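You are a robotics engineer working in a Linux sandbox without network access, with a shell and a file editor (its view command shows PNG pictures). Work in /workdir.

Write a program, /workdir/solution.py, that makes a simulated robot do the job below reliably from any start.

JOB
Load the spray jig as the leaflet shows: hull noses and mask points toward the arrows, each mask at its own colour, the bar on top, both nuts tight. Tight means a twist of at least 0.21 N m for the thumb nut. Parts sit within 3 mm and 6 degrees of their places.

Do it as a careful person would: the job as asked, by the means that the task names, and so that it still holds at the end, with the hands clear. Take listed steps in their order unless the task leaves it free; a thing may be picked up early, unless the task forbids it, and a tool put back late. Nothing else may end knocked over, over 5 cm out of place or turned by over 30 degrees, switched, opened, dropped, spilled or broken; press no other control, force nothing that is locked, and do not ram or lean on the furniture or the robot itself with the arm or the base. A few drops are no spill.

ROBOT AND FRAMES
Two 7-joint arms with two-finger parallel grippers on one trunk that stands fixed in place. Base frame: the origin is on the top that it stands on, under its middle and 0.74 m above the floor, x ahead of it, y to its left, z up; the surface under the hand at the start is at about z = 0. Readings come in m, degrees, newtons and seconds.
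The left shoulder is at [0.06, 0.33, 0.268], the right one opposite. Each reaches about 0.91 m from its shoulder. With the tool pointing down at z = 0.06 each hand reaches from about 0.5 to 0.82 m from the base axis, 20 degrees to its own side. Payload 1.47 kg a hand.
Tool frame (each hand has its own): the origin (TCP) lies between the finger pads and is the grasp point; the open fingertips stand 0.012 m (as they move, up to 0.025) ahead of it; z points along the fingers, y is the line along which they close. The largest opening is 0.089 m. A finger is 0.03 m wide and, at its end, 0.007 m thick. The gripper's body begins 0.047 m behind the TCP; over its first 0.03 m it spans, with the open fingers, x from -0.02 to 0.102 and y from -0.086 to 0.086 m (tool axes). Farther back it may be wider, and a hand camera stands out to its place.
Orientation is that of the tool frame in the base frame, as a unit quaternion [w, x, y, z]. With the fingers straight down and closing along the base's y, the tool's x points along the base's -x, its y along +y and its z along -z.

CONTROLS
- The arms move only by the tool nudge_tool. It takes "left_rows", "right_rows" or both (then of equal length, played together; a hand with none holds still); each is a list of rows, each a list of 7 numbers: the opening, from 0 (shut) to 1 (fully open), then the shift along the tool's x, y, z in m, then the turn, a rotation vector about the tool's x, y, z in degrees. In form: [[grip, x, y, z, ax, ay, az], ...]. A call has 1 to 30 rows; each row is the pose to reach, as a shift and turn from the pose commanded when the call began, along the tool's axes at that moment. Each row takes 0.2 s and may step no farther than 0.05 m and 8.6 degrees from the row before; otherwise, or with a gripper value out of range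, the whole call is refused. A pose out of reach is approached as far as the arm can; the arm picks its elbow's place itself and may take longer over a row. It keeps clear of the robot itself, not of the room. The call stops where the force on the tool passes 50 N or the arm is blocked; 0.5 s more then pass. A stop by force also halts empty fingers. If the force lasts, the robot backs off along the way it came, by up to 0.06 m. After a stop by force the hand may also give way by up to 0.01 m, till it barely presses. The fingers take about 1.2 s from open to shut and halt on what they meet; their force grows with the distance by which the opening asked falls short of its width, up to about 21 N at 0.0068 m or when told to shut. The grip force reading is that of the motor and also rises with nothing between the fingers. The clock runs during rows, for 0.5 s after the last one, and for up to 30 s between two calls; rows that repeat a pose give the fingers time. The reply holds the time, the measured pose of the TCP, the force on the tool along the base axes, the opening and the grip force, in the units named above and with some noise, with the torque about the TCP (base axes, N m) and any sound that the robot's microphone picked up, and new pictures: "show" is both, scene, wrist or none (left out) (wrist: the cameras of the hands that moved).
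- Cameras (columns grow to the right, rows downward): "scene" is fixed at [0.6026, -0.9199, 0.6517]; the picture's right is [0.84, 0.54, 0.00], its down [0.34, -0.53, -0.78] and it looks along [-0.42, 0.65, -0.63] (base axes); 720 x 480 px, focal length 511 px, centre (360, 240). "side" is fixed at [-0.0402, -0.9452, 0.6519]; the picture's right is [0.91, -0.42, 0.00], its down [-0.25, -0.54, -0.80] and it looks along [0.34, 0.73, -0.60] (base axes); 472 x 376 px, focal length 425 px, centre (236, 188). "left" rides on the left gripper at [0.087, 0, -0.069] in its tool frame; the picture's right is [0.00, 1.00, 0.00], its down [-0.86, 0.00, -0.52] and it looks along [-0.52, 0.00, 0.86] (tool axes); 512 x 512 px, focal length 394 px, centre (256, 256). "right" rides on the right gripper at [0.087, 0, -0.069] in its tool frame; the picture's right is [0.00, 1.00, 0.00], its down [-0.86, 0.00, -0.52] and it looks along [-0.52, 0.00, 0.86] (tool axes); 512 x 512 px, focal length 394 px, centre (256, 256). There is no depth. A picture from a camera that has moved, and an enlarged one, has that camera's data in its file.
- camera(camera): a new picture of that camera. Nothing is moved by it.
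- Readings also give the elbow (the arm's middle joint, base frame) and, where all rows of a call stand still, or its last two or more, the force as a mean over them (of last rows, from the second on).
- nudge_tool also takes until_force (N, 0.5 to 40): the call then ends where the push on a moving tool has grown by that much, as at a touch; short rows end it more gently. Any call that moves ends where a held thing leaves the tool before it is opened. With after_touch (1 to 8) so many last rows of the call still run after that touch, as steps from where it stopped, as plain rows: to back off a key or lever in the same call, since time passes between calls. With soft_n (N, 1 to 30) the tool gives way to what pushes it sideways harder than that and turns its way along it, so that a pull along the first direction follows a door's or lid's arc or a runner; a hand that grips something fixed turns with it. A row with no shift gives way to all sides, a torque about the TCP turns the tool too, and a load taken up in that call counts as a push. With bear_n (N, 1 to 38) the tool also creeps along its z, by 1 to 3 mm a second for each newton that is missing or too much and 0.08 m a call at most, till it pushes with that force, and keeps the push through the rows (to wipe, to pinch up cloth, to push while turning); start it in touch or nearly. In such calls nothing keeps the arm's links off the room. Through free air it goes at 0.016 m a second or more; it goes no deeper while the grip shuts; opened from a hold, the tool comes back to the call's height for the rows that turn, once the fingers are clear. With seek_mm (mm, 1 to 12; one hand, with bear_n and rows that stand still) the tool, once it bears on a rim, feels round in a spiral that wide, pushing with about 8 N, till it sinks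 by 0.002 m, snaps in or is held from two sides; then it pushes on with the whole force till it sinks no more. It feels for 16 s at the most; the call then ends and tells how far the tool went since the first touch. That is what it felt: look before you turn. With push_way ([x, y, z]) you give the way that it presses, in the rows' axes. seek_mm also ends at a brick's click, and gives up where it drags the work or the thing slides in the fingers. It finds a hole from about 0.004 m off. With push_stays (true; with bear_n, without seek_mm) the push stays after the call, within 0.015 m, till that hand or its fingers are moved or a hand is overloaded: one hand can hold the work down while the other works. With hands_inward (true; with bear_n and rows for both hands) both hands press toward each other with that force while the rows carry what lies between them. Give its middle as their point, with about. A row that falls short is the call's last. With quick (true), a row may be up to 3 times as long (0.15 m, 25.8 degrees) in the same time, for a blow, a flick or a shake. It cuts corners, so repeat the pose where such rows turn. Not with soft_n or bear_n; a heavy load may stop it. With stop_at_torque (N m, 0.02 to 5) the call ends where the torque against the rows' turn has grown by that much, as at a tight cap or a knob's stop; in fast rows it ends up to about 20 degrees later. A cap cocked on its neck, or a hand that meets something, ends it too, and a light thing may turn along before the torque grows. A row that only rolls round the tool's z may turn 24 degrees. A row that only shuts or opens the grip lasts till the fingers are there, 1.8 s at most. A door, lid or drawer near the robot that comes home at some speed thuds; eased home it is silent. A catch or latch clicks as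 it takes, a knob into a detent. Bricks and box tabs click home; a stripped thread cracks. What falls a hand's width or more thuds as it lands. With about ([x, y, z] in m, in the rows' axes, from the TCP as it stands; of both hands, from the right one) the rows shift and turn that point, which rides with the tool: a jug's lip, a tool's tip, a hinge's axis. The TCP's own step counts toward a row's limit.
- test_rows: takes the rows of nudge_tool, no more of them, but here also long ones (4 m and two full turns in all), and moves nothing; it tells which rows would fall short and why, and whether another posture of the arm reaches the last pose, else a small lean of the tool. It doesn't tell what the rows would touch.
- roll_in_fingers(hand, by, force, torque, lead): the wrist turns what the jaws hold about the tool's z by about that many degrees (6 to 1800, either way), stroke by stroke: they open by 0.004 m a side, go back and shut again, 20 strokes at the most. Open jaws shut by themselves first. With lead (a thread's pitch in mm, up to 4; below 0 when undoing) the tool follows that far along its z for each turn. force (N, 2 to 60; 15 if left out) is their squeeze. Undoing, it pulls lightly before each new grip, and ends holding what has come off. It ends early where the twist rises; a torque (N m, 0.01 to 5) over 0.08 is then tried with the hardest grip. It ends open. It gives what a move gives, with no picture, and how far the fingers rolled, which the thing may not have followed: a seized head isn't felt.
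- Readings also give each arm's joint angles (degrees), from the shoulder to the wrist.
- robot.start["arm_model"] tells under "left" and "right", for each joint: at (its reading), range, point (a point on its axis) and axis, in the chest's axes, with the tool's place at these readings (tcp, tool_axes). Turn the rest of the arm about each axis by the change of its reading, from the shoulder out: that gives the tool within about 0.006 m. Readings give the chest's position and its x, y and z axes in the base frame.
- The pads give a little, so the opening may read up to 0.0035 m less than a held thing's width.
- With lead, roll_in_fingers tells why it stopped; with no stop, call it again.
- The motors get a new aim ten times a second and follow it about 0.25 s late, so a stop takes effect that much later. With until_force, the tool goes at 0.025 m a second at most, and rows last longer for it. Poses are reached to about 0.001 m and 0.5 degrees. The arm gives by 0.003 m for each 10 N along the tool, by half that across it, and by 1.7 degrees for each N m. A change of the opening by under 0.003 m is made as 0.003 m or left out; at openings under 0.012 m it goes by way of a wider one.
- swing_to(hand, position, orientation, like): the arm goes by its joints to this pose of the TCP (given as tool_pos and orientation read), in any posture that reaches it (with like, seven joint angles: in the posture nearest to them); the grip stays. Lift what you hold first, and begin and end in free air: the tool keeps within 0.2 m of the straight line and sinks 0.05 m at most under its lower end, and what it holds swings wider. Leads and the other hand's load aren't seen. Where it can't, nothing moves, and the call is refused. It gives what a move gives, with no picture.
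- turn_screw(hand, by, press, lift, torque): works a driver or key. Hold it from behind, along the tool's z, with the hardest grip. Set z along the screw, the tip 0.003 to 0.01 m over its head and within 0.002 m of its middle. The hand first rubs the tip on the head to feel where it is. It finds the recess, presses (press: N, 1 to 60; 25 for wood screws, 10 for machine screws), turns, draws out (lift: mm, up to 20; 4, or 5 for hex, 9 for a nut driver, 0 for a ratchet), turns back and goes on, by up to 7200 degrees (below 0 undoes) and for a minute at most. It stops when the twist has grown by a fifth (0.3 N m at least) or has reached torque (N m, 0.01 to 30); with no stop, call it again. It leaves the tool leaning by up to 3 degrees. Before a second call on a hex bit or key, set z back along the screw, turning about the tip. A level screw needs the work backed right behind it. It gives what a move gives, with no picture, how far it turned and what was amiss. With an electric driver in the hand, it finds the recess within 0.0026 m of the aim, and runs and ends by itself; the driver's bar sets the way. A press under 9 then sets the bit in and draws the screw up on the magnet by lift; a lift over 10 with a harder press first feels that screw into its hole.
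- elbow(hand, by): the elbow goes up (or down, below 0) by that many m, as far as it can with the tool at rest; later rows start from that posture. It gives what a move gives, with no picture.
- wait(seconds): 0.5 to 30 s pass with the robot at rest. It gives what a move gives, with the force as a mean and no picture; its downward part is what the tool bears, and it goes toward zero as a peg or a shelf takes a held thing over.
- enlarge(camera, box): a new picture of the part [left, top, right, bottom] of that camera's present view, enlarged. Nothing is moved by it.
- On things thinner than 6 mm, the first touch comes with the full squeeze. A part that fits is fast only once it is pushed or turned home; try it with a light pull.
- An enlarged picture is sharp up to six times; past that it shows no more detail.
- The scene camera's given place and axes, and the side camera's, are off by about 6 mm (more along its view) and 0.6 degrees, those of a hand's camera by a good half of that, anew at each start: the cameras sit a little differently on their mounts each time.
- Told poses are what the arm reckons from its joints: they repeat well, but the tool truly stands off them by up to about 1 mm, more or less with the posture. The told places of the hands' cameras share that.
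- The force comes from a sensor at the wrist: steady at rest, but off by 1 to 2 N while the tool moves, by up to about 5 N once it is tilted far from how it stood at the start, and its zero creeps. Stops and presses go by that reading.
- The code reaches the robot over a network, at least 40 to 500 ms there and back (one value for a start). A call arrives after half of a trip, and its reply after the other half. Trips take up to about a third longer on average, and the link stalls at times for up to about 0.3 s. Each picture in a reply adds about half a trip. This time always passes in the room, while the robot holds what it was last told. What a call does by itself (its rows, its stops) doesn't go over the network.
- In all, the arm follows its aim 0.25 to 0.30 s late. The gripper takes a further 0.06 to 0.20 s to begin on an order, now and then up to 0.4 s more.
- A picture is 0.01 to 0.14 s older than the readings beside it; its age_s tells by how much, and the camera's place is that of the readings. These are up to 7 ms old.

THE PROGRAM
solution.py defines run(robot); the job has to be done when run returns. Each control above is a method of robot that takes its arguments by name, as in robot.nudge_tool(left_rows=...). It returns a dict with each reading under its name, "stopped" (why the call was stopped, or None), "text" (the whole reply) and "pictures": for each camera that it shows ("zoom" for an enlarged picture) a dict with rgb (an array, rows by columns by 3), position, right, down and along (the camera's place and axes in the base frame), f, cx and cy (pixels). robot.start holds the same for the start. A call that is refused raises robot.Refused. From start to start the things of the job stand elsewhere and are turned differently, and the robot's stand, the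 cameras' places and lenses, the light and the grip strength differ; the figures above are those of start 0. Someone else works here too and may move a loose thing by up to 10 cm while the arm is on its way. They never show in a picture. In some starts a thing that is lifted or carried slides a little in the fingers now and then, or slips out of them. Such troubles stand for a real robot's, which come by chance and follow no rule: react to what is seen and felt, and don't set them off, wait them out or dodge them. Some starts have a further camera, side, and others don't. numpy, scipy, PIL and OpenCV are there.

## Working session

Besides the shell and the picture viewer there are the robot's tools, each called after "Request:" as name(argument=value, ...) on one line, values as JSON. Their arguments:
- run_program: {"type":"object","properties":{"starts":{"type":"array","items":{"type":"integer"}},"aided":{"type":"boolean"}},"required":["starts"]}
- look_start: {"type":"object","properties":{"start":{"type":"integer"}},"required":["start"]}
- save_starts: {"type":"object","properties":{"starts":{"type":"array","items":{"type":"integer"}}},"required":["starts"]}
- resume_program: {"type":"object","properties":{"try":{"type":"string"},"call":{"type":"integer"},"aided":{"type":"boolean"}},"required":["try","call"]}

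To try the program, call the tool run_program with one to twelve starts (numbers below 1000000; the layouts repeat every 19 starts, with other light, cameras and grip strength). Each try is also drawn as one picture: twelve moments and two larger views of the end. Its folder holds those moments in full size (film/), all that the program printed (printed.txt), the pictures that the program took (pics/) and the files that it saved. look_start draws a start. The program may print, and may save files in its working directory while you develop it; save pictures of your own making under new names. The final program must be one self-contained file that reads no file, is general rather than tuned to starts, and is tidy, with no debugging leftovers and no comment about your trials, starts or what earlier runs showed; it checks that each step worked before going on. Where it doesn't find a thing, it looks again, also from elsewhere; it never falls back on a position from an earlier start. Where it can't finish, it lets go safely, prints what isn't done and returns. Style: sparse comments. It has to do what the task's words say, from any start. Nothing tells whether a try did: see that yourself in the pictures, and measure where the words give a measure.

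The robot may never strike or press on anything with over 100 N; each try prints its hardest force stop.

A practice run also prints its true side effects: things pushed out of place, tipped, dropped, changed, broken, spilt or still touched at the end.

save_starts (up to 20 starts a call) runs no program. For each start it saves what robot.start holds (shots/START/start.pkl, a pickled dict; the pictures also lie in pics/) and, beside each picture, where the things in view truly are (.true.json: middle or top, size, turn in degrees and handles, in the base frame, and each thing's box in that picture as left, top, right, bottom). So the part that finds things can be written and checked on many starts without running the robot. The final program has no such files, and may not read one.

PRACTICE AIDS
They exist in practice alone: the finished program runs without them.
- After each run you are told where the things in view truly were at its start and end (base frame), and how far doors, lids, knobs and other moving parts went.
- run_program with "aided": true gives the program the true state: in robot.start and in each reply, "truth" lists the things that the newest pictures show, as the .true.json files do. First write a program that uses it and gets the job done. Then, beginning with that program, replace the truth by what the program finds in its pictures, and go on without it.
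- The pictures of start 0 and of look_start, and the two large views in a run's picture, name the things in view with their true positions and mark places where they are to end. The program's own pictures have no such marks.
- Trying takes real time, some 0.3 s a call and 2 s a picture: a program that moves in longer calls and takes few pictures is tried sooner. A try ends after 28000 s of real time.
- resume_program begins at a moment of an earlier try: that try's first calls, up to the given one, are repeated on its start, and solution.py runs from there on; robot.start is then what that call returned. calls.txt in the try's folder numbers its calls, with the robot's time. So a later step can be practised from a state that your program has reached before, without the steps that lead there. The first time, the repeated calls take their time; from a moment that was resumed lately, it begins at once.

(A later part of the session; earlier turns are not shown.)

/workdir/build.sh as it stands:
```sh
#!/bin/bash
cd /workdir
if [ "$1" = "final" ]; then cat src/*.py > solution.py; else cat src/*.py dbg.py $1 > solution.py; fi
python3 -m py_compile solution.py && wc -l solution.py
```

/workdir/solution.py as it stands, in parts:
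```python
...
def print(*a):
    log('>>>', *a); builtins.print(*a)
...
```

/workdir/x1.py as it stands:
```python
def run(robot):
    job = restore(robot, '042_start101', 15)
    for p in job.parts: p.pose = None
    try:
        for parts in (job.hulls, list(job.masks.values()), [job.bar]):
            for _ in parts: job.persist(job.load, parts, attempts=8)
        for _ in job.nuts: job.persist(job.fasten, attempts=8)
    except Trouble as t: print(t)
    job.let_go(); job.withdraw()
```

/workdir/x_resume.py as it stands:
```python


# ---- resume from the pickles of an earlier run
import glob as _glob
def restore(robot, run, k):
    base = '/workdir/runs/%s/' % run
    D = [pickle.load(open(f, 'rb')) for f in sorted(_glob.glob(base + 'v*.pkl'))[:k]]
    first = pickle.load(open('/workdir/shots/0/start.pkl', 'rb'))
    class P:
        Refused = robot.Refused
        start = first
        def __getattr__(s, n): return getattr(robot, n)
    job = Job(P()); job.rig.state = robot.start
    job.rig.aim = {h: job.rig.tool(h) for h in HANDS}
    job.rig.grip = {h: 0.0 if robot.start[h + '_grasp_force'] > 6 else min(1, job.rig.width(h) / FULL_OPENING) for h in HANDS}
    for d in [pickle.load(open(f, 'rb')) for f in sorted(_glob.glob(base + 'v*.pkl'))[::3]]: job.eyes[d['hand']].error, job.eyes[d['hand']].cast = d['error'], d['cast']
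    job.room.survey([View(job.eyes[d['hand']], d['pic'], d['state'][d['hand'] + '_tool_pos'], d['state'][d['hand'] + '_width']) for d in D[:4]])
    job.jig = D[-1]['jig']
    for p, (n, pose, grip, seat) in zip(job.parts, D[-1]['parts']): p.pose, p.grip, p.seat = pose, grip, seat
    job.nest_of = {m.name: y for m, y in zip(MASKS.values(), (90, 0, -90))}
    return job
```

```bash
cd /workdir; sed -n 1,360p src/40_job.py
```

```text
# ---------------------------------------------------------------- the job

HOVER, NEAR = 0.105, 0.04
PLATE, MASK_FLOOR, BAR_FLOOR, BAR_TOP, NUT_REST = 0.014, 0.0275, 0.0565, 0.0685, 0.076
PITCH = 1.25
TWISTS, LAST_TWIST = (0.3, 0.3, 0.27, 0.25, 0.235), 0.42
NUDGES = ((0, 0, -4), (0, 0, 4), (-3, 0, 0), (3, 0, 0), (-12, 0, 0), (12, 0, 0), (-20, 0, 180))
PINCH = frame((0, 0, 0.018))
MEETINGS, BACK = ((0.3, 0, 0.27), (0.35, 0, 0.27), (0.35, 0, 0.45)), frame((0, 0, -0.08))


@dataclass
class Plan:
    """A way to move a part: the postures are those over it, after the lift, and over its goal."""
    cost: float
    hand: str
    grip: np.ndarray
    goal: int
    over: np.ndarray
    lifted: np.ndarray
    arrived: np.ndarray


def hover_over(goal, part):
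    return raised(goal, max(HOVER - goal[2, 3], part.handling.depth + 0.035))


def descent(goal, part, grip):
    return between(hover_over(goal, part) @ grip, goal @ grip, 0.035, first=True)


def approach(part, grip):
    """Tool frames for the first look at a part, for the last look, and for taking it."""
    low, last = part.pose @ grip, part.pose @ frame((0, 0, NEAR)) @ grip
    aside = frame(part.handling.peek * low[:3, 0] * (1, 1, 0))
    return aside @ raised(last, HOVER - NEAR), last, low


def squeeze(opening, frames, boxes):
    """The cost of taking the hand through frames among low things."""
    shape = hand_balls(opening)
    return float(crowding(box_gap(np.stack([carry_balls(f, shape) for f in frames]), boxes).min()))


def looking_down(x, y, z, yaws):
    return [fingers_down(x, y, z, yaw) @ inv(MOUNT) for yaw in yaws]


def distinct(plans, count):
    """The cheapest plans that differ from each other."""
    kept = []
    for plan in sorted(plans, key=lambda p: p.cost):
        unlike = (np.abs(np.r_[plan.lifted - k.lifted, plan.arrived - k.arrived]).max() > 25 * DEG for k in kept)
        if len(kept) < count and plan.cost < np.inf and all(unlike):
            kept.append(plan)
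    return kept


class Job:
    def __init__(self, robot):
        self.room = Room()
        self.rig = Rig(robot, self.room)
        self.eyes = {hand: Eye() for hand in HANDS}
        self.hulls = [Part(*HULL_LIES) for _ in NESTS]
        self.masks = {colour: Part(*lies) for colour, lies in MASK_LIES.items()}
        self.bar = Part(*BAR_LIES)
        self.nuts = [Part(*NUT_LIES) for _ in range(2)]
        self.parts = [self.bar, *self.masks.values(), *self.hulls, *self.nuts]
        self.jig, self.jig_lost = None, False
        self.nest_of = {}
        self.tried, self.tight = [], []
        self.held = None

    def do(self):
        views = self.persist(self.survey)
        for hand in HANDS:
            self.persist(self.calibrate, hand)
        self.room.survey(views)
        self.take_stock(views)
        for parts in (self.hulls, list(self.masks.values()), [self.bar]):
            for _ in parts:
                self.persist(self.load, parts)
        for _ in self.nuts:
            self.persist(self.fasten)

    def persist(self, step, *args, attempts=20):
        for attempt in range(attempts):
            try:
                return step(*args, attempt=attempt)
            except Trouble as trouble:
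                print(f"{step.__name__}: {trouble}")
                self.let_go()
        raise Trouble(f"{step.__name__} failed {attempts} times")

    def seats(self, part):
        """Where in the jig a part may go."""
        def at(parts, y):
            return [p.seat for p in parts if p.seat is not None and abs(p.seat[1, 3] - y * MM) < 0.02]

        if part.kind is HULL:
            return [flat(0, y * MM, 0, PLATE) for y in NESTS if not at(self.hulls, y)]
        if part.kind is BAR:
            return [flat(0, 0, yaw * DEG, BAR_FLOOR) for yaw in (-90, 90)]
        if part.kind is NUT:
            return [flat(0, y * MM, yaw * DEG, NUT_REST) for y in (-STUD, STUD) if not at(self.nuts, y)
                    for yaw in (0, 90, 180, 270)]
        hull, = at(self.hulls, self.nest_of[part.kind.name])
        return [flat(0.6 * hull[0, 3], hull[1, 3], 0, MASK_FLOOR)]

    def undone(self):
        return ([f"{part.kind.name} not in place" for part in self.parts if part.seat is None]
                + ["nut not tight" for nut in self.nuts if nut.seat is not None and nut not in self.tight])

    # ------------------------------------------------------------ looking

    def look(self, hand):
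        picture = self.rig.picture(hand)
        return View(self.eyes[hand], picture, self.rig.tool(hand)[:3, 3], self.rig.width(hand))

    def withdraw(self):
        for hand in sorted(HANDS, key=lambda hand: -abs(self.rig.tool(hand)[1, 3])):
            self.rig.park(hand)

    def overview(self):
        """Pictures from high above, with the jaws open and shut so as to see past them."""
        self.withdraw()
        views = []
        for hand in HANDS:
            for opening in (FULL_OPENING, 0.0):
                self.rig.jaws(hand, opening)
                views.append(self.look(hand))
        return views

    def vantages(self):
        """Closer views over the whole table, one after the other."""
        low, high = self.room.bounds(0.0)
        for y in np.linspace(high[1] - 0.12, low[1] + 0.12, 5):
            hand = HANDS[bool(y < 0)]
            self.rig.park(other_hand(hand))
            for x in (0.18, high[0] - 0.14):
                try:
                    self.rig.jaws(hand, FULL_OPENING)
                    self.rig.reach(hand, looking_down(x, y, 0.5, np.arange(0, 360, 30) * DEG))
                except Trouble:
                    continue
                yield [self.look(hand)]

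    def survey(self, attempt):
        views = self.overview()
        self.room.survey(views)
        self.find_jig(views, 0.65)
        return views

    def find_jig(self, overview, needed, turns=None):
        for views in chain([overview], self.vantages()):
            views = [view.without(self.room.screen()) for view in views]
            score, place = search(views, JIG, *self.room.bounds(), turns=turns)[0]
            if score > needed:
                self.jig_lost = False
                return self.set_jig(place)
        raise Trouble("the jig isn't in sight")

    def set_jig(self, place):
        self.jig = flat(*place[:2, 3], yaw_of(place), place[2, 3])
        for part in self.parts:
            if part.seat is not None:
                part.pose = self.jig @ part.seat

    def take_stock(self, views, heights=(0.0,), last_resort=False):
        """Finds the parts whose poses aren't known; as a last resort also fallen or half hidden ones."""
        views = [view.without(self.room.screen(0.02)) for view in views]
        for part in self.parts:
            if part.pose is None:
                found = [(score, lie, pose) for lie in (part.lies if last_resort else part.lies[:1])
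                         for score, pose in self.spot(part, lie.kind, views, *self.room.bounds(), heights)
                         if last_resort or score > 0.86 or not lie.kind.round]
                _, part.lie, part.pose = max(found, key=lambda one: one[0], default=(0, part.lies[0], None))

    def others(self, part=None):
        return [other for other in self.parts if other is not part and other.pose is not None]

    def ground(self, pose):
        """The height of what is under a place: the table or the jig's plate."""
        return PLATE * (box_gap(np.r_[pose[:2, 3], 0.01, 0][None, None], [box(self.jig, JIG.corners)])[0] < 0)

    def spot(self, part, kind, views, low, high, heights):
        """Scores and likely poses of a part, the best first; other parts that could pass for it are left out."""
        alike = [other.outline() for other in self.others(part) if other.kind.colour == kind.colour]
        views = [view.without(alike) for view in views]
        found = sorted((one for z in heights for one in search(views, kind, low, high, z, 2)), key=lambda one: -one[0])
        return [(score, pose) for score, pose in found
                if score > 0.62 and self.room.open_at(pose[:3, 3]) and pose[2, 3] >= self.ground(pose)]

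    def find(self, parts):
        """Looks for the parts over the whole table, then from elsewhere."""
        for part in self.parts:
            if part.seat is None:
                part.pose = None
        overview = self.overview()
        if self.jig_lost:
            self.find_jig(overview, 0.45, yaw_of(self.jig) + np.array([-0.7, 0.7]))
        taken = []
        for views in chain([overview], self.vantages()):
            self.take_stock(views)
            self.take_stock(views, (PLATE, 0.04))
            if all(part.pose is not None for part in parts):
                return
            taken += views
        self.take_stock(taken, (0.0, PLATE), last_resort=True)

    def calibrate(self, hand, attempt):
        """Looks at the empty jig from several sides, to learn the camera's mount and the nests' colours."""
        if attempt:
            self.find_jig(self.overview(), 0.65)
        self.rig.park(other_hand(hand))
        self.rig.jaws(hand, FULL_OPENING)
        views, places = [], []
        first = yaw_of(self.rig.tool(hand)) + attempt * 25 * DEG
        for turn, z in ((-100, 0.2), (-20, 0.14), (20, 0.21), (100, 0.16), (180, 0.19)):
            yaws = first + (turn + np.array([0, -20, 20])) * DEG
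            try:
                self.rig.reach(hand, [fingers_down(*self.jig[:2, 3], z, yaw) @ flat(-0.01, 0) for yaw in yaws])
            except Trouble:
                continue
            views.append(self.look(hand))
            middle, yaw = self.jig[:2, 3], yaw_of(self.jig)
            places.append(search(views[-1:], JIG, middle - 0.022, middle + 0.022, turns=(yaw - 0.08, yaw + 0.08))[0][1])
        if len(views) < 3:
            raise Trouble(f"the {hand} hand can't get over the jig")
        self.set_jig(calibrate(views, JIG, places))
        arrows = np.stack([carry(self.jig, grid((62, 66, 70, 74), (y - 4, y, y + 4), 14.2)) for y in NESTS])
        for colour, mask in MASKS.items():
            match = np.multiply(*mosaic(views, [view.likeness(colour, 1.5) for view in views], arrows))
            self.nest_of[mask.name] = NESTS[match.mean(1).argmax()]
        if len(set(self.nest_of.values())) < len(NESTS):
            raise Trouble("the arrows' colours are unclear")

    def see_jig(self, view):
        view = view.without([part.outline() for part in self.others()])
        seen = fit(view, JIG.edges, self.jig, leeway(1.2, 0.5, 0.1, 0.5), 0.0025)
        if seen.support < 0.7:
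            nudges = ((0, 0, 0), (4, 0, 0), (-4, 0, 0), (0, 4, 0), (0, -4, 0), (0, 0, 1), (0, 0, -1))
            guesses = [self.jig @ flat(x * MM, y * MM, yaw * DEG) for x, y, yaw in nudges]
            loose = best_fit(view, JIG.edges, guesses, leeway(5, 0.5, 0.1, 3), 0.006)
            seen = loose if loose.support > seen.support + 0.08 else seen
        if seen.support < 0.4:
            self.jig_lost = True
            raise Trouble("the jig isn't where it was")
        self.set_jig(seen.pose)

    def see_stud(self, view, seat):
        guess = self.jig @ flat(*seat[:2, 3])
        guesses = [guess @ flat(x * MM, y * MM) for x in (0, -3, 3) for y in (0, -4, 4, -8, 8)]
        seen = best_fit(view, STUD_TIP, guesses, leeway(1.2, 0.2, 0.05, 0.01), 0.0025)
        if seen.support < 0.5:
            raise Trouble("the stud isn't seen")
        self.set_jig(frame((seen.pose - guess)[:3, 3]) @ self.jig)

    def see_flat(self, view, part, kind):
        """Fits a kind of thing, lying flat, near where a part was last seen."""
        near = part.pose[:2, 3]
        nudges = circle(2.5, 6, 0) / MM if kind.round else NUDGES
        guesses = [place @ flat(x * MM, y * MM, yaw * DEG)
                   for _, place in self.spot(part, kind, [view], near - 0.13, near + 0.13, [self.ground(part.pose)])[:1]
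                   for x, y, yaw in ((0, 0, 0), *nudges)]
        return best_fit(view, kind.edges, guesses, kind.leeway(3, 0.5, 0.3, 4))

    def see_loose(self, view, part):
        """Measures a part near where it was last seen: lying flat on some side, or else leaning on something."""
        fits = {lie: self.see_flat(view, part, lie.kind) for lie in part.lies}
        likeliest = max(fits, key=lambda lie: fits[lie].support)
        if fits[likeliest].support > 0.65:
            part.lie = likeliest
        last, kind, seen = part.pose, part.kind, fits[part.lie]
        if seen.support < 0.78:
            places = self.spot(part, kind, [view], last[:2, 3] - 0.13, last[:2, 3] + 0.13, np.arange(6) * PLATE)[:3]
            guesses = [last] + [place @ small(np.r_[0, 0, 0, tilt, 0] * 10 * DEG) for _, place in places
                                for tilt in ((0, 0), (1, 0), (-1, 0), (0, 1), (0, -1))]
            loose = best_fit(view, kind.edges, guesses, kind.leeway(4, 6, 8, 5), 0.005)
            seen = loose if loose.support > seen.support + 0.1 else seen
        if seen.support < (0.65 if kind.round else 0.5):
            part.pose = None
            raise Trouble(f"the {kind.name} isn't where it was")
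        part.pose = toward(view, seen.pose, max(0, -carry(seen.pose, kind.corners)[:, 2].min()))
        turn = yaw_of(inv(part.pose) @ last)
        part.pose = part.pose @ flat(0, 0, round(turn / kind.period) * kind.period)

    def see_held(self, view, part):
        """Measures how a part sits in the fingers; it can sag and swivel between them."""
        pinch = part.grip @ PINCH
        edges, guess = placed(inv(pinch), part.kind.edges), view.tool @ PINCH
        swivel = 0.01 if part.kind.round else 3 if part.handling is BY_KNOB else 0.6
        freedom = np.r_[0.6 * MM, 0.6 * MM, 2 * MM, np.array([0.6, 2, swivel]) * DEG]
        guesses = [guess @ small((0, 0, sag * MM, 0, tilt * DEG, 0)) for sag in (0, 3, 6, -3) for tilt in (0, -4, 4)]
        seen = best_fit(view, edges, guesses, freedom, 0.003)
        if seen.support < 0.65:
            loose = best_fit(view, edges, guesses, freedom * (8, 2, 3, 3, 5, 3), 0.007)
            seen = loose if loose.support > seen.support + 0.1 else seen
        if seen.support < 0.5:
            raise Trouble(f"the {part.kind.name} has shifted in the fingers")
        part.pose = seen.pose @ inv(pinch)
        part.grip = inv(part.pose) @ view.tool

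    # ------------------------------------------------------------ planning

    def clutter(self, part):
        """Boxes round the low things that the fingers must miss when they take a part."""
        return ([box(self.jig, corners) for corners in FIXTURES]
                + [box(other.pose, other.kind.corners) for other in self.others(part)])

    def laden(self, hand, part, grip):
        return self.rig.space(hand, np.vstack([hand_balls(part.handling.width), part.balls(grip)]), True)

    def setbacks(self, part):
        """The plans that have failed on a part where it lies."""
        return [plan for place, plan in self.tried if np.linalg.norm((place - part.pose)[:3, 3]) < 0.02]

    def options(self, hand, part, grip, goals, over, lifted, cost):
        plans, studs = [], [box(self.jig, corners) for corners in STUDS]
        for n, goal in enumerate(goals):
            way = descent(goal, part, grip)
            arrived, _, strain = self.laden(hand, part, grip).stands(way)
            total = (cost[:, None] + strain + 0.8 * np.abs(lifted[:, None] - arrived) @ TRAVEL
                     + squeeze(part.handling.release, way, studs))
            for i, j in zip(*np.unravel_index(np.argsort(total, None)[:60], total.shape)):
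                plans.append(Plan(total[i, j], hand, grip, n, over[i], lifted[i], arrived[j]))
        return plans

    def feasible(self, part, plans, count, tries):
        for plan in distinct(plans, count):
            space = self.laden(plan.hand, part, plan.grip)
            if space.route(plan.lifted, plan.arrived, FLOOR, self.rig.rng, LEVEL, tries):
                return plan
        return None

    def plan(self, part, goals):
        """Chooses the hand, the grip and the goal for a part; what has failed before counts against a choice."""
        opening, plans = part.handling.opening, []
        grips = [(cost + squeeze(opening, between(*approach(part, grip)[1:], 0.01), self.clutter(part)), grip)
                 for cost, grip in part.handling.grips]
        for cost, grip in sorted(grips, key=lambda pair: pair[0]):
            if cost == np.inf:
                break
            plan = self.feasible(part, [plan for plan in plans if plan.cost < cost + 3], 10, 0)
            if plan:
                return plan
            first, last, low = approach(part, grip)
            way = between(first, last, 0.04, first=True) + [low, last, raised(last, HOVER - NEAR)]
            for hand in HANDS:
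                over, lifted, strain = self.rig.space(hand, hand_balls(opening), True).stands(way)
                strain += cost + 0.5 * self.rig.effort(hand, over)
                for failed in self.setbacks(part):
                    if failed.hand == hand:
                        strain += 1 + 2 * (failed.grip is grip) + 3 * (np.abs(over - failed.over).max(1) < 25 * DEG)
                if len(over):
                    plans += self.options(hand, part, grip, goals, over, lifted, strain)
        return self.feasible(part, plans, 25, 0) or self.feasible(part, plans, 8, 150)

    def stand(self, part, grips, way, price):
```

```bash
cd /workdir; sed -n 361,720p src/40_job.py
```

```text
        """The hand, grip and posture with the most room to go through way(grip) at a part."""
        plans = []
        for hand in HANDS:
            space = self.rig.space(hand, hand_balls(part.handling.opening), True)
            for grip in grips:
                over, _, strain = space.stands(way(grip))
                cost = strain + price(grip) + 0.5 * self.rig.effort(hand, over) + 0.5 * over[:, 6] ** 2
                for failed in self.setbacks(part):
                    cost += (failed.hand == hand) * (1 + 3 * (np.abs(over - failed.over).max(1) < 25 * DEG))
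                plans += [Plan(c, hand, grip, 0, q, q, q) for c, q in zip(cost, over) if c < np.inf]
        if not plans:
            raise Trouble(f"there is no room for a hand at the {part.kind.name}")
        return min(plans, key=lambda plan: plan.cost)

    def clearings(self, part):
        """Free places on the table, within easy reach, where a part can be put down and taken anew."""
        spots = floor_grid(np.arange(0.22, 0.52, 0.03), np.arange(-0.42, 0.45, 0.03), 0.01).reshape(-1, 3)
        gap = box_gap(np.c_[spots, np.zeros(len(spots))][:, None], self.room.tall() + self.clutter(part))
        elsewhere = np.linalg.norm(spots - part.pose[:3, 3], axis=1) > 0.08
        usable = elsewhere & (gap > part.kind.corners[:, 0].max() + 0.03)
        spots = sorted(spots[usable], key=lambda spot: np.hypot(spot[0] - 0.4, spot[1] - 0.5 * part.pose[1, 3]))
        return [flat(x, y, yaw * DEG) for x, y, _ in spots[:9:3] for yaw in (0, 90, 180, 270)]

    # ------------------------------------------------------------ handling

    def load(self, parts, attempt):
        """Puts one more of the parts in its place."""
        parts = [part for part in parts if part.seat is None]
        if self.jig_lost or attempt % 6 == 5 or any(part.pose is None for part in parts):
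            self.find(parts)
        seen = sorted((part for part in parts if part.pose is not None), key=self.urgency)
        for part in seen:
            if part.fallen:
                if self.turn_over(part):
                    raise Trouble(f"the {part.kind.name} had to be turned over")
                continue
            seats = self.seats(part)
            plan = self.plan(part, [self.jig @ seat for seat in seats])
            if plan and (len(self.setbacks(part)) < 4 or not self.relay(part)):
                self.take(part, plan)
                self.convey(plan.hand, part, [self.jig @ seats[plan.goal]])
                self.insert(plan.hand, part, seats[plan.goal])
                self.check_seat(plan.hand, part, seats[plan.goal])
                return part
            if plan or self.relay(part):
                raise Trouble(f"the {part.kind.name} had to be put down on the way")
        if not seen:
            raise Trouble(f"the {parts[0].kind.name} isn't in sight")
        self.drag(seen[0])
        raise Trouble(f"the {seen[0].kind.name} had to be slid clear")

    def urgency(self, part):
        """What lies on the jig goes first, then what lies closest to an arm's foot."""
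        reach = min(np.linalg.norm((part.pose[:3, 3] - arm.shoulder)[:2]) for arm in self.rig.arms.values())
        return len(self.setbacks(part)) // 3, part.pose[2, 3] < 0.003, reach

    def relay(self, part):
        """Takes a part up, to be put down where it is easier to get at."""
        goals = self.clearings(part)
        plan = self.plan(part, goals)
        if plan:
            self.take(part, plan)
            self.held = (plan.hand, part, goals[plan.goal])
        return plan is not None

    def go_over(self, part, plan):
        self.tried.append((part.pose, plan))
        self.rig.park(other_hand(plan.hand))
        self.rig.rise(plan.hand)
        self.rig.jaws(plan.hand, part.handling.opening)
        self.rig.travel(plan.hand, plan.over)

    def confirm(self, hand, part):
        """Measures a part from close by; the plan for it is dropped if it lies otherwise than was thought."""
        lie, pose = part.lie, part.pose
        self.see_loose(self.look(hand), part)
        distance, angle = apart(pose, part.pose)
        tipped = part.lie is not lie or abs(tilt_of(part.pose) - tilt_of(pose)) > 4 * DEG
        if tipped or distance > 0.012 or angle > 12 * DEG:
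            self.tried.pop()
            raise Trouble(f"the {part.kind.name} lies otherwise than planned for")

    def drag(self, part):
        """Presses on a part that the fingers can't get round, and slides it to where there is more room."""
        rig, clutter, balls = self.rig, self.clutter(part), part.balls(inv(part.pose))
        shifts = circle(45, 24, 0)
        gaps = np.array([box_gap(balls + share * np.c_[shifts, np.zeros(24)][:, None], clutter + self.room.tall())
                         for share in (0, 0.25, 0.5, 0.75, 1)])
        scrape = np.maximum(0, np.minimum(gaps[0], 0) - gaps.min(0))
        remoteness = np.linalg.norm(part.pose[:3, 3] + shifts - (0.35, 0, 0), axis=1)
        shift = frame(shifts[np.argmax(np.minimum(gaps[-1], 0.03) - 5 * scrape - 0.1 * remoteness)])

        def way(grip):
            press = fingers_down(*carry(part.pose, (0, 0, part.kind.edges[0][..., 2].max())), 0) @ inv(grip)
            return [raised(press, 0.08), raised(press, 0.02), press, shift @ press, raised(shift @ press, 0.08)]

        def price(grip):
            return squeeze(0, way(grip), clutter) + abs(grip[0, 3]) / 0.01

        grips = [flat(x * MM, 0, yaw * DEG, tip_reach(0)) for x in (0, -11, 11) for yaw in range(0, 360, 30)]
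        plan = self.stand(part, grips, way, price)
        self.go_over(part, plan)
        self.confirm(plan.hand, part)
        rig.jaws(plan.hand, 0.0)
        above, near, press, _, _ = way(plan.grip)
        rig.glide(plan.hand, above, near)
        if abs(rig.feel(plan.hand, raised(press, -0.006), 4) - 0.006) > 0.005:
            raise Trouble(f"the fingers didn't meet the {part.kind.name}")
        rig.play(plan.hand, between(rig.aim[plan.hand], shift @ rig.aim[plan.hand], 0.003), bear_n=5)
        part.pose = shift @ part.pose

    def take(self, part, plan):
        rig, hand, name = self.rig, plan.hand, part.kind.name
        self.go_over(part, plan)
        self.confirm(hand, part)
        _, last, low = approach(part, plan.grip)
        rig.glide(hand, raised(last, HOVER - NEAR), last)
        view = self.look(hand)
        if fit(view, part.kind.edges, part.pose, leeway(0.8, 0.5, 0.3, 0.8), 0.002).support < 0.5:
            self.see_loose(view, part)
            raise Trouble(f"the {name} has been moved")
        rig.settle(hand, last)
        if rig.feel(hand, low, 5) > 2 * MM:
            raise Trouble(f"the fingers didn't get down to the {name}")
        rig.settle(hand, low, 0.8 * MM)
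        if abs(rig.jaws(hand, 0.0) - part.handling.width) > 2.5 * MM:
            rig.jaws(hand, part.handling.opening)
            raise Trouble(f"the grip on the {name} is wrong")
        part.grip, self.held = plan.grip, (hand, part, part.pose)
        rig.glide(hand, last, raised(last, HOVER - NEAR))
        if not self.holds(hand, part):
            raise Trouble(f"the {name} has slipped")
        if not part.fallen:
            self.see_held(self.look(hand), part)

    def convey(self, hand, part, goals):
        """Carries a part till it hovers over the first of the goals that can be reached, and tells which."""
        here = self.rig.joints(hand)[None]
        for goal in goals:
            plans = self.options(hand, part, part.grip, [goal], here, here, np.zeros(1))
            plan = self.feasible(part, plans, 12, 0) or self.feasible(part, plans, 6, 300)
            if plan:
                self.rig.travel(hand, plan.arrived, part.balls(part.grip))
                return goal
        raise Trouble(f"no way to carry the {part.kind.name}")

    def insert(self, hand, part, seat):
        """Aims by the pictures and lowers the part by touch, till it goes all the way down."""
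        rig, how = self.rig, part.handling
        for x, y in how.trials:
            rig.glide(hand, hover_over(self.jig @ seat, part) @ part.grip)
            view = self.look(hand)
            self.see_held(view, part)
            self.see_jig(view)
            if part.kind is NUT:
                self.see_stud(view, seat)
            goal = self.jig @ seat @ flat(x * MM, y * MM)
            above = raised(goal, how.depth + 0.01)
            rig.glide(hand, above @ part.grip)
            self.see_held(self.look(hand), part)
            rig.settle(hand, above @ part.grip, 0.4 * MM, 0.2 * DEG)
            height = rig.feel(hand, raised(goal, -0.004) @ part.grip, 5, 0.0025) - 0.004
            if how.seek and 0.002 < height < how.depth + 0.002 and self.holds(hand, part):
                height = rig.feel(hand, raised(goal, -0.005) @ part.grip, 9, 0.0015) - 0.005
                if height > 0.002 and self.holds(hand, part):
                    height -= rig.seek(hand, how.seek)
            if height < 0.003 or not self.holds(hand, part):
                part.pose, self.held = self.jig @ seat, None
                rig.jaws(hand, how.release)
                return
            print(f"the {part.kind.name} stopped {height / MM:.0f} mm above its place")
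            rig.glide(hand, raised(rig.tool(hand), 0.012))
        raise Trouble(f"the {part.kind.name} doesn't go in")

    def holds(self, hand, part):
        """Judged by the width at which the jaws halt, since their force may dip while a part slides."""
        return abs(self.rig.jaws(hand, 0.0) - part.handling.width) < 0.004

    def check_seat(self, hand, part, seat):
        if part.kind is NUT:
            # A nut catches in the thread at once; it is checked when it is tightened.
            part.seat = seat.copy()
            return
        self.rig.glide(hand, raised(self.rig.tool(hand), 0.085))
        view = self.look(hand)
        self.see_jig(view)
        seen = fit(view, part.kind.edges, self.jig @ seat, part.kind.leeway(1.5, 1.5, 1, 2))
        part.pose, off = seen.pose, six_of(inv(self.jig @ seat) @ seen.pose)
        if (seen.support < 0.55 or np.hypot(*off[:2]) > 2.2 * MM or off[2] > 2.5 * MM
                or np.hypot(*off[3:5]) > 3 * DEG or abs(off[5]) > 4 * DEG):
            raise Trouble(f"the {part.kind.name} doesn't sit right")
        part.seat = seat @ flat(*off[:2]) if part.kind is HULL else seat.copy()

    def let_go(self):
        """Puts down what is still held, at the worst right where it is, and lifts the hands clear."""
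        for attempt in range(4):
            try:
                if self.held:
                    hand, part, place = self.held
                    pose = self.rig.tool(hand) @ inv(part.grip)
                    self.put_down(hand, part, place if attempt < 2 else flat(*pose[:2, 3], yaw_of(pose)))
                for hand in HANDS:
                    self.rig.rise(hand)
                return
            except Trouble as trouble:
                print(f"letting go: {trouble}")

    def put_down(self, hand, part, place):
        rig = self.rig
        if rig.jaws(hand, 0.0) < 2 * MM:
            part.pose = self.held = None
            return
        bottom = carry(rig.tool(hand) @ inv(part.grip), part.kind.corners)[:, 2].min()
        if np.linalg.norm((rig.tool(hand) @ inv(part.grip) - place)[:2, 3]) > 0.03:
            rig.glide(hand, raised(rig.tool(hand), max(0, HOVER - bottom)))
            place = self.convey(hand, part, [place, *self.clearings(part)])
        above = hover_over(place, part) @ part.grip
        if rig.tool(hand)[2, 3] > above[2, 3] - 0.01:
            rig.glide(hand, above)
        rig.feel(hand, raised(place, -0.006) @ part.grip, 4, 0.003)
        rig.jaws(hand, part.handling.opening)
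        part.pose, self.held = place, None

    def meeting(self, giver, part, catch):
        """The posture in which one hand offers a part so that the other can get at it, low down if possible."""
        rig, taker, choices = self.rig, other_hand(giver), [(np.inf, None)]
        side = rig.arms[giver].shoulder * (0, 1, 0)
        facing = Rotation.align_vectors([unit(side)], [unit((catch - part.grip)[:3, 2])])[0].as_matrix()
        for point, spin in product(MEETINGS, np.arange(0, 360, 30) * DEG):
            place = frame(point, ry(spin) @ facing)
            q, _, strain = self.laden(giver, part, part.grip).stands([place @ part.grip])
            _, _, catching = rig.space(taker, None, True).stands([place @ catch @ BACK, place @ catch])
            choices += zip(strain + rig.effort(giver, q) + catching.min(initial=np.inf) + 20 * point[2], q)
        q = min(choices, key=lambda choice: choice[0])[1]
        if q is None:
            raise Trouble(f"the hands can't pass the {part.kind.name}")
        return q

    def turn_over(self, part):
        """Takes up a part that lies the wrong way, if it can, and passes it to the other hand the right way up."""
        rig, lie, place = self.rig, part.lie, [*self.clearings(part), part.pose][0]
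        plan = self.plan(part, [part.pose])
        if plan is None:
            return False
        self.take(part, plan)
        giver, taker, how = plan.hand, other_hand(plan.hand), part.lies[0].handling
        shape, holding = hand_balls(how.opening), inv(lie.upright) @ part.grip
        grip = max(lie.catches, key=lambda grip: ball_gap(carry_balls(holding, shape), carry_balls(grip, shape)))
        rig.travel(giver, self.meeting(giver, part, lie.upright @ grip), part.balls(part.grip))
        catch = rig.tool(giver) @ inv(holding) @ grip
        rig.jaws(taker, how.opening)
        rig.reach(taker, [catch @ BACK])
        rig.settle(taker, catch @ frame((0, 0, -0.025)))
        rig.feel(taker, catch, 4)
        passed = abs(rig.jaws(taker, 0.0) - how.width) < 0.003 and apart(rig.tool(taker), catch)[0] < 0.006
        leaving = giver if passed else taker
        rig.jaws(leaving, (part.handling if passed else how).opening)
        if passed:
            part.lie, part.pose, part.grip = part.lies[0], catch @ inv(grip), grip
            self.held = (taker, part, place)
        rig.glide(leaving, rig.tool(leaving) @ BACK)
        rig.park(leaving)
        return True

    # ------------------------------------------------------------ the nuts

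    def see_nut(self, hand, nut):
        """Measures how high a nut stands on its stud."""
        view = self.look(hand)
        self.see_jig(view)
        guesses = [frame(self.jig[:3, :3] @ nudge) @ nut.pose for nudge in grid((0, -4, 4), (0, -5, 5), 0, -4, 4)]
        seen = best_fit(view, NUT.edges, guesses, leeway(0.7, 3, 0.3, 0.01), 0.003)
        if seen.support < 0.6:
            self.see_stud(view, nut.seat)
            nut.pose = nut.seat = None
            raise Trouble("the nut isn't on its stud")
        height = seen.pose[2, 3]
        nut.seat[2, 3] = np.clip(height - self.jig[2, 3], BAR_TOP, NUT_REST + 0.002)
        self.set_jig(frame((seen.pose - nut.pose)[:3, 3] * (1, 1, 0)) @ self.jig)
        return height - self.jig[2, 3]

    def fasten(self, attempt):
        """Puts one more nut on its stud, unless one is waiting there, and tightens it."""
        waiting = [nut for nut in self.nuts if nut.seat is not None and nut not in self.tight]
        self.tighten(waiting[0] if waiting else self.load(self.nuts, attempt))

    def tighten(self, nut):
        rig = self.rig
        if self.jig_lost:
            self.find([])

        def way(grip):
            low = frame(nut.pose[:3, 3]) @ grip
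            turned = [low @ flat(0, 0, turn) for turn in np.r_[30:91:30, 60:-91:-30] * DEG]
            return [raised(low, 0.07), raised(low, 0.03), low, *turned]

        plan = self.stand(nut, [grip_at(0, 27.1, yaw) for yaw in range(0, 360, 45)], way, lambda grip: 0)
        self.go_over(nut, plan)
        hand = plan.hand
        height = self.see_nut(hand, nut)

        def hold():
            return flat(*nut.pose[:2, 3], z=max(height, BAR_TOP)) @ plan.grip

        rig.glide(hand, raised(hold(), 0.02))
        if rig.feel(hand, hold(), 5) > 2 * MM:
            raise Trouble("the fingers didn't get down to the nut")
        twists, tight = list(TWISTS), False
        while twists and not tight:
            rig.settle(hand, hold(), 0.4 * MM)
            reply = rig.roll(hand, 540, PITCH, twists.pop(0) if height < BAR_TOP - MM else twists[0])
            height -= max(reply.get("fingers rolled", 0), 90) / 360 * PITCH * MM
            tight = "torque asked" in (reply["stopped"] or "")
            if reply["stopped"] and not tight:
                break
            rig.turn_back(hand, hold())
        if tight:
            # A last pull, at which the fingers slip round the nut.
            rig.settle(hand, hold(), 0.4 * MM)
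            rig.roll(hand, 120, PITCH, LAST_TWIST)
        rig.glide(hand, raised(rig.tool(hand), 0.07))
        nut.seat[2, 3] = max(height, BAR_TOP)
        if self.see_nut(hand, nut) > BAR_TOP + 2 * MM:
            raise Trouble("the nut hasn't gone down")
        if not tight:
            raise Trouble("the nut's twist stayed too low")
        self.tight.append(nut)


def run(robot):
    job = Job(robot)
    try:
        job.do()
    except (Trouble, ValueError) as trouble:
        print(f"Giving up: {trouble}")
    job.let_go()
    try:
        job.withdraw()
    except Trouble as trouble:
        print(f"The hands stay just above the work: {trouble}")
    print("Not done: " + ", ".join(job.undone()) if job.undone() else "The jig is loaded and both nuts are tight.")
```

Request:
resume_program(try="047_start101", call=284)

```text
start 101: the program ran to its end; ended at 2210 s after 632 calls; force stops 0; side effects: none; picture: runs/057_start101/film.png
truly, at the start (base frame, m): spray jig middle [0.312, 0.18, 0.041], turned -90.0 degrees; plain sand casting middle [0.174, 0.469, 0.011], turned 87.0 degrees; green spray mask middle [0.38, -0.284, 0.015], turned 174.0 degrees; plain sand casting middle [0.402, 0.544, 0.011], turned -142.0 degrees; brown spray mask middle [0.177, -0.068, 0.015], turned -140.0 degrees; plain sand casting middle [0.574, 0.436, 0.011], turned 124.0 degrees; white spray mask middle [0.326, -0.152, 0.015], turned 116.0 degrees; clamp bar middle [0.446, 0.148, 0.006], turned -95.0 degrees; thumb nut middle [0.392, 0.437, 0.008], turned 179.0 degrees; thumb nut middle [0.362, -0.056, 0.008], turned -22.0 degrees; spray jig leaflet middle [0.616, 0.142, 0.133], turned -89.0 degrees; green paint jar middle [0.656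, -0.14, 0.036], turned -102.0 degrees
truly, at the end (base frame, m): spray jig middle [0.312, 0.18, 0.041], turned -90.0 degrees; plain sand casting middle [0.322, 0.18, 0.025], turned -90.0 degrees; green spray mask middle [0.317, 0.089, 0.042], turned -90.0 degrees; plain sand casting middle [0.321, 0.089, 0.025], turned -90.0 degrees; brown spray mask middle [0.318, 0.18, 0.042], turned -90.0 degrees; plain sand casting middle [0.321, 0.27, 0.025], turned -90.0 degrees; white spray mask middle [0.317, 0.27, 0.042], turned -90.0 degrees; clamp bar middle [0.318, 0.179, 0.063], turned -90.0 degrees; thumb nut middle [0.317, 0.032, 0.076], turned 75.0 degrees; thumb nut middle [0.317, 0.328, 0.076], turned 62.0 degrees
load: the upturned hull lies otherwise than planned for
load: the upturned hull lies otherwise than planned for
load: the hull had to be turned over
load: the hull lies otherwise than planned for
load: the green mask had to be turned over
load: the white mask isn't where it was
load: the upturned white mask lies otherwise than planned for
load: the white mask had to be turned over
load: the bar on its edge lies otherwise than planned for
load: the bar on its edge lies otherwise than planned for
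load: the bar had to be turned over
fasten: the upturned nut lies otherwise than planned for
fasten: the nut had to be turned over
```

View /workdir/runs/057_start101/film.png

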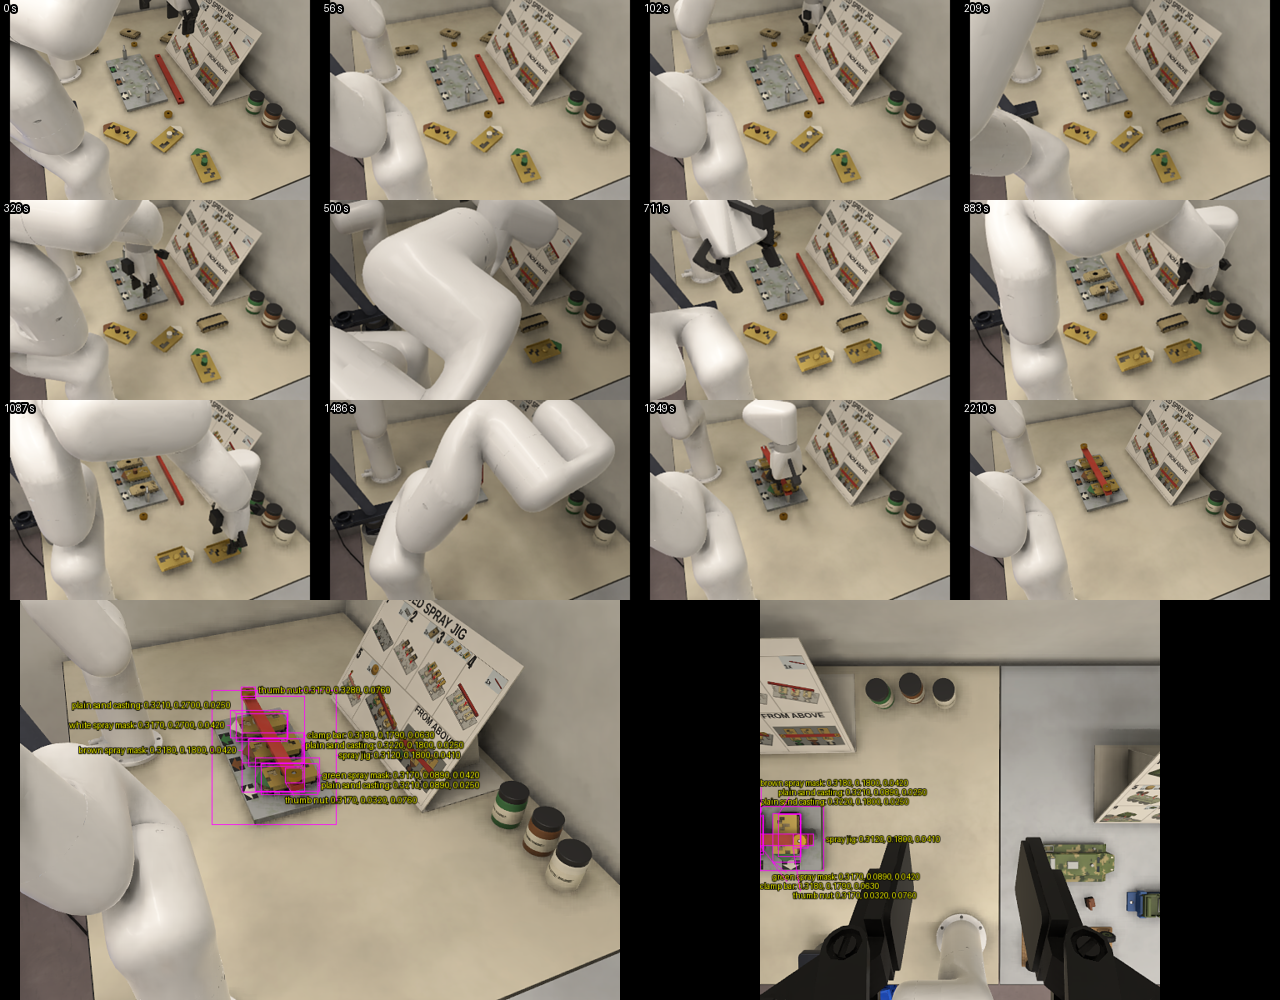

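```bash
cd /workdir; sed -i "s/restore(robot, '042_start101', 15)/restore(robot, '042_start99', 31)/" x1.py; cat x_resume.py x_flip.py x1.py > x2.py; ./build.sh x2.py; cat runs/045_start99/printed.txt | tail -20
```

```text
2039 solution.py
load: the hull on its side lies otherwise than planned for
load: the hull had to be turned over
load: stopped in row 6 (left hand): the held thing left the tool; the commanded pose is now the measured one
load: the hull has been moved
load: stopped in row 5 (right hand): the held thing left the tool; the commanded pose is now the measured one
```

Request:
resume_program(try="043_start99", call=97)

```text
start 99: the program ran to its end; ended at 1466 s after 462 calls; force stops 0; side effects: none; picture: runs/058_start99/film.png
truly, at the start (base frame, m): spray jig middle [0.312, 0.18, 0.041], turned -90.0 degrees; plain sand casting middle [0.302, 0.429, 0.011], turned -79.0 degrees; green spray mask middle [0.175, -0.251, 0.015], turned 41.0 degrees; plain sand casting middle [0.306, 0.515, 0.011], turned -103.0 degrees; brown spray mask middle [0.192, -0.056, 0.015], turned -82.0 degrees; plain sand casting middle [0.261, 0.667, 0.011], turned 10.0 degrees; white spray mask middle [0.331, -0.154, 0.015], turned 92.0 degrees; clamp bar middle [0.44, 0.129, 0.006], turned -92.0 degrees; thumb nut middle [0.447, 0.397, 0.008], turned -105.0 degrees; thumb nut middle [0.29, -0.051, 0.008], turned -164.0 degrees; spray jig leaflet middle [0.594, 0.166, 0.133], turned -88.0 degrees; green paint jar middle [0.656, -0.14, 0.036], turned -102.0 degrees; brown paint jar middle [0.668, -0.215, 0.036], turned -88.0 degrees; white paint jar middle [0.656, -0.29, 0.036], turned -74.0 degrees
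truly, at the end (base frame, m): spray jig middle [0.312, 0.18, 0.041], turned -90.0 degrees; plain sand casting middle [0.321, 0.27, 0.025], turned -90.0 degrees; green spray mask middle [0.318, 0.09, 0.042], turned -90.0 degrees; plain sand casting middle [0.321, 0.18, 0.025], turned -90.0 degrees; brown spray mask middle [0.318, 0.179, 0.042], turned -90.0 degrees; plain sand casting middle [0.321, 0.09, 0.025], turned -90.0 degrees; white spray mask middle [0.317, 0.27, 0.042], turned -90.0 degrees; clamp bar middle [0.316, 0.179, 0.063], turned -90.0 degrees; thumb nut middle [0.317, 0.328, 0.076], turned -119.0 degrees; thumb nut middle [0.317, 0.032, 0.076], turned -177.0 degrees
load: the hull had to be turned over
load: the hull lies otherwise than planned for
load: stopped in row 6 (left hand): the held thing left the tool; the commanded pose is now the measured one
load: the white mask lies otherwise than planned for
load: the bar lies otherwise than planned for
```

```bash
cd /workdir; ./build.sh final; awk 'length > 120 {print FILENAME": "FNR": "length}' solution.py; python3 -m pyflakes solution.py 2>&1 | head; python3 - <<'EOF'
import ast, re, collections
src = open('/workdir/solution.py').read()
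t = ast.parse(src)
names = set()
for n in ast.walk(t):
    if isinstance(n, (ast.FunctionDef, ast.ClassDef)): names.add(n.name)
for n in t.body:
    if isinstance(n, ast.Assign):
        for x in ast.walk(n):
            if isinstance(x, ast.Name) and isinstance(x.ctx, ast.Store): names.add(x.id)
    if isinstance(n, (ast.Import, ast.ImportFrom)):
        for a in n.names: names.add(a.asname or a.name)
for k in sorted(names):
    if len(re.findall(r'\b%s\b' % k, src)) < 2: print('unused', k)
print([w for w in ('open(', 'pickle', 'truth', 'DBG', 'imwrite', 'save', 'sleep') if w in src])
EOF
diff final_v1.py solution.py; cp solution.py final_v2.py; rm -rf src_v6; cp -r src src_v6
```

```text
1890 solution.py
python3.13: No module named pyflakes
[]
4c4
< from itertools import chain
---
> from itertools import chain, product
987,988c987,989
<     def screen(self):
<         return [carry(self.leaflet, LEAFLET.corners)]
---
>     def screen(self, margin=0.0):
>         """The leaflet's outline, less a margin at its foot."""
>         return [carry(self.leaflet, np.maximum(LEAFLET.corners, (margin, -1, 0)))]
994c995
<         return np.all(low < point[:2]) and np.all(point[:2] < high) and not (0 < x < 0.19 and abs(y) < 0.21)
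---
>         return np.all(low < point[:2]) and np.all(point[:2] < high) and not (0.01 < x < 0.19 and abs(y) < 0.21)
1198c1199
< MEETING, BACK = (0.35, 0, 0.45), frame((0, 0, -0.08))
---
> MEETINGS, BACK = ((0.3, 0, 0.27), (0.35, 0, 0.27), (0.35, 0, 0.45)), frame((0, 0, -0.08))
1358,1360c1359,1361
<     def take_stock(self, views, heights=(0.0,), lies=slice(1)):
<         """Finds the parts whose poses aren't known."""
<         views = [view.without(self.room.screen()) for view in views]
---
>     def take_stock(self, views, heights=(0.0,), last_resort=False):
>         """Finds the parts whose poses aren't known; as a last resort also fallen or half hidden ones."""
>         views = [view.without(self.room.screen(0.02)) for view in views]
1363,1364c1364,1366
<                 found = [(score, lie, pose) for lie in part.lies[lies]
<                          for score, pose in self.spot(part, lie.kind, views, *self.room.bounds(), heights)]
---
>                 found = [(score, lie, pose) for lie in (part.lies if last_resort else part.lies[:1])
>                          for score, pose in self.spot(part, lie.kind, views, *self.room.bounds(), heights)
>                          if last_resort or score > 0.86 or not lie.kind.round]
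1379,1380c1381,1382
<         return [(score, pose) for score, pose in found if score > (0.86 if kind.round else 0.62)
<                 and self.room.open_at(pose[:3, 3]) and pose[2, 3] >= self.ground(pose)]
---
>         return [(score, pose) for score, pose in found
>                 if score > 0.62 and self.room.open_at(pose[:3, 3]) and pose[2, 3] >= self.ground(pose)]
1397c1399
<         self.take_stock(taken, (0.0, PLATE), slice(1, None))
---
>         self.take_stock(taken, (0.0, PLATE), last_resort=True)
1554c1556
<                 cost = strain + price(way(grip)) + 0.5 * self.rig.effort(hand, over) + 0.5 * over[:, 6] ** 2
---
>                 cost = strain + price(grip) + 0.5 * self.rig.effort(hand, over) + 0.5 * over[:, 6] ** 2
1644,1645c1646,1650
<         grips = [flat(0, 0, yaw * DEG, tip_reach(0)) for yaw in range(0, 360, 30)]
<         plan = self.stand(part, grips, way, lambda frames: squeeze(0, frames, clutter))
---
>         def price(grip):
>             return squeeze(0, way(grip), clutter) + abs(grip[0, 3]) / 0.01
> 
>         grips = [flat(x * MM, 0, yaw * DEG, tip_reach(0)) for x in (0, -11, 11) for yaw in range(0, 360, 30)]
>         plan = self.stand(part, grips, way, price)
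1769c1774
<         """The posture in which one hand offers a part so that the other can get at it."""
---
>         """The posture in which one hand offers a part so that the other can get at it, low down if possible."""
1773,1774c1778,1779
<         for spin in np.arange(0, 360, 30) * DEG:
<             place = frame(MEETING, ry(spin) @ facing)
---
>         for point, spin in product(MEETINGS, np.arange(0, 360, 30) * DEG):
>             place = frame(point, ry(spin) @ facing)
1777c1782
<             choices += zip(strain + rig.effort(giver, q) + catching.min(initial=np.inf), q)
---
>             choices += zip(strain + rig.effort(giver, q) + catching.min(initial=np.inf) + 20 * point[2], q)
1841c1846
<         plan = self.stand(nut, [grip_at(0, 27.1, yaw) for yaw in range(0, 360, 45)], way, lambda frames: 0)
---
>         plan = self.stand(nut, [grip_at(0, 27.1, yaw) for yaw in range(0, 360, 45)], way, lambda grip: 0)
```

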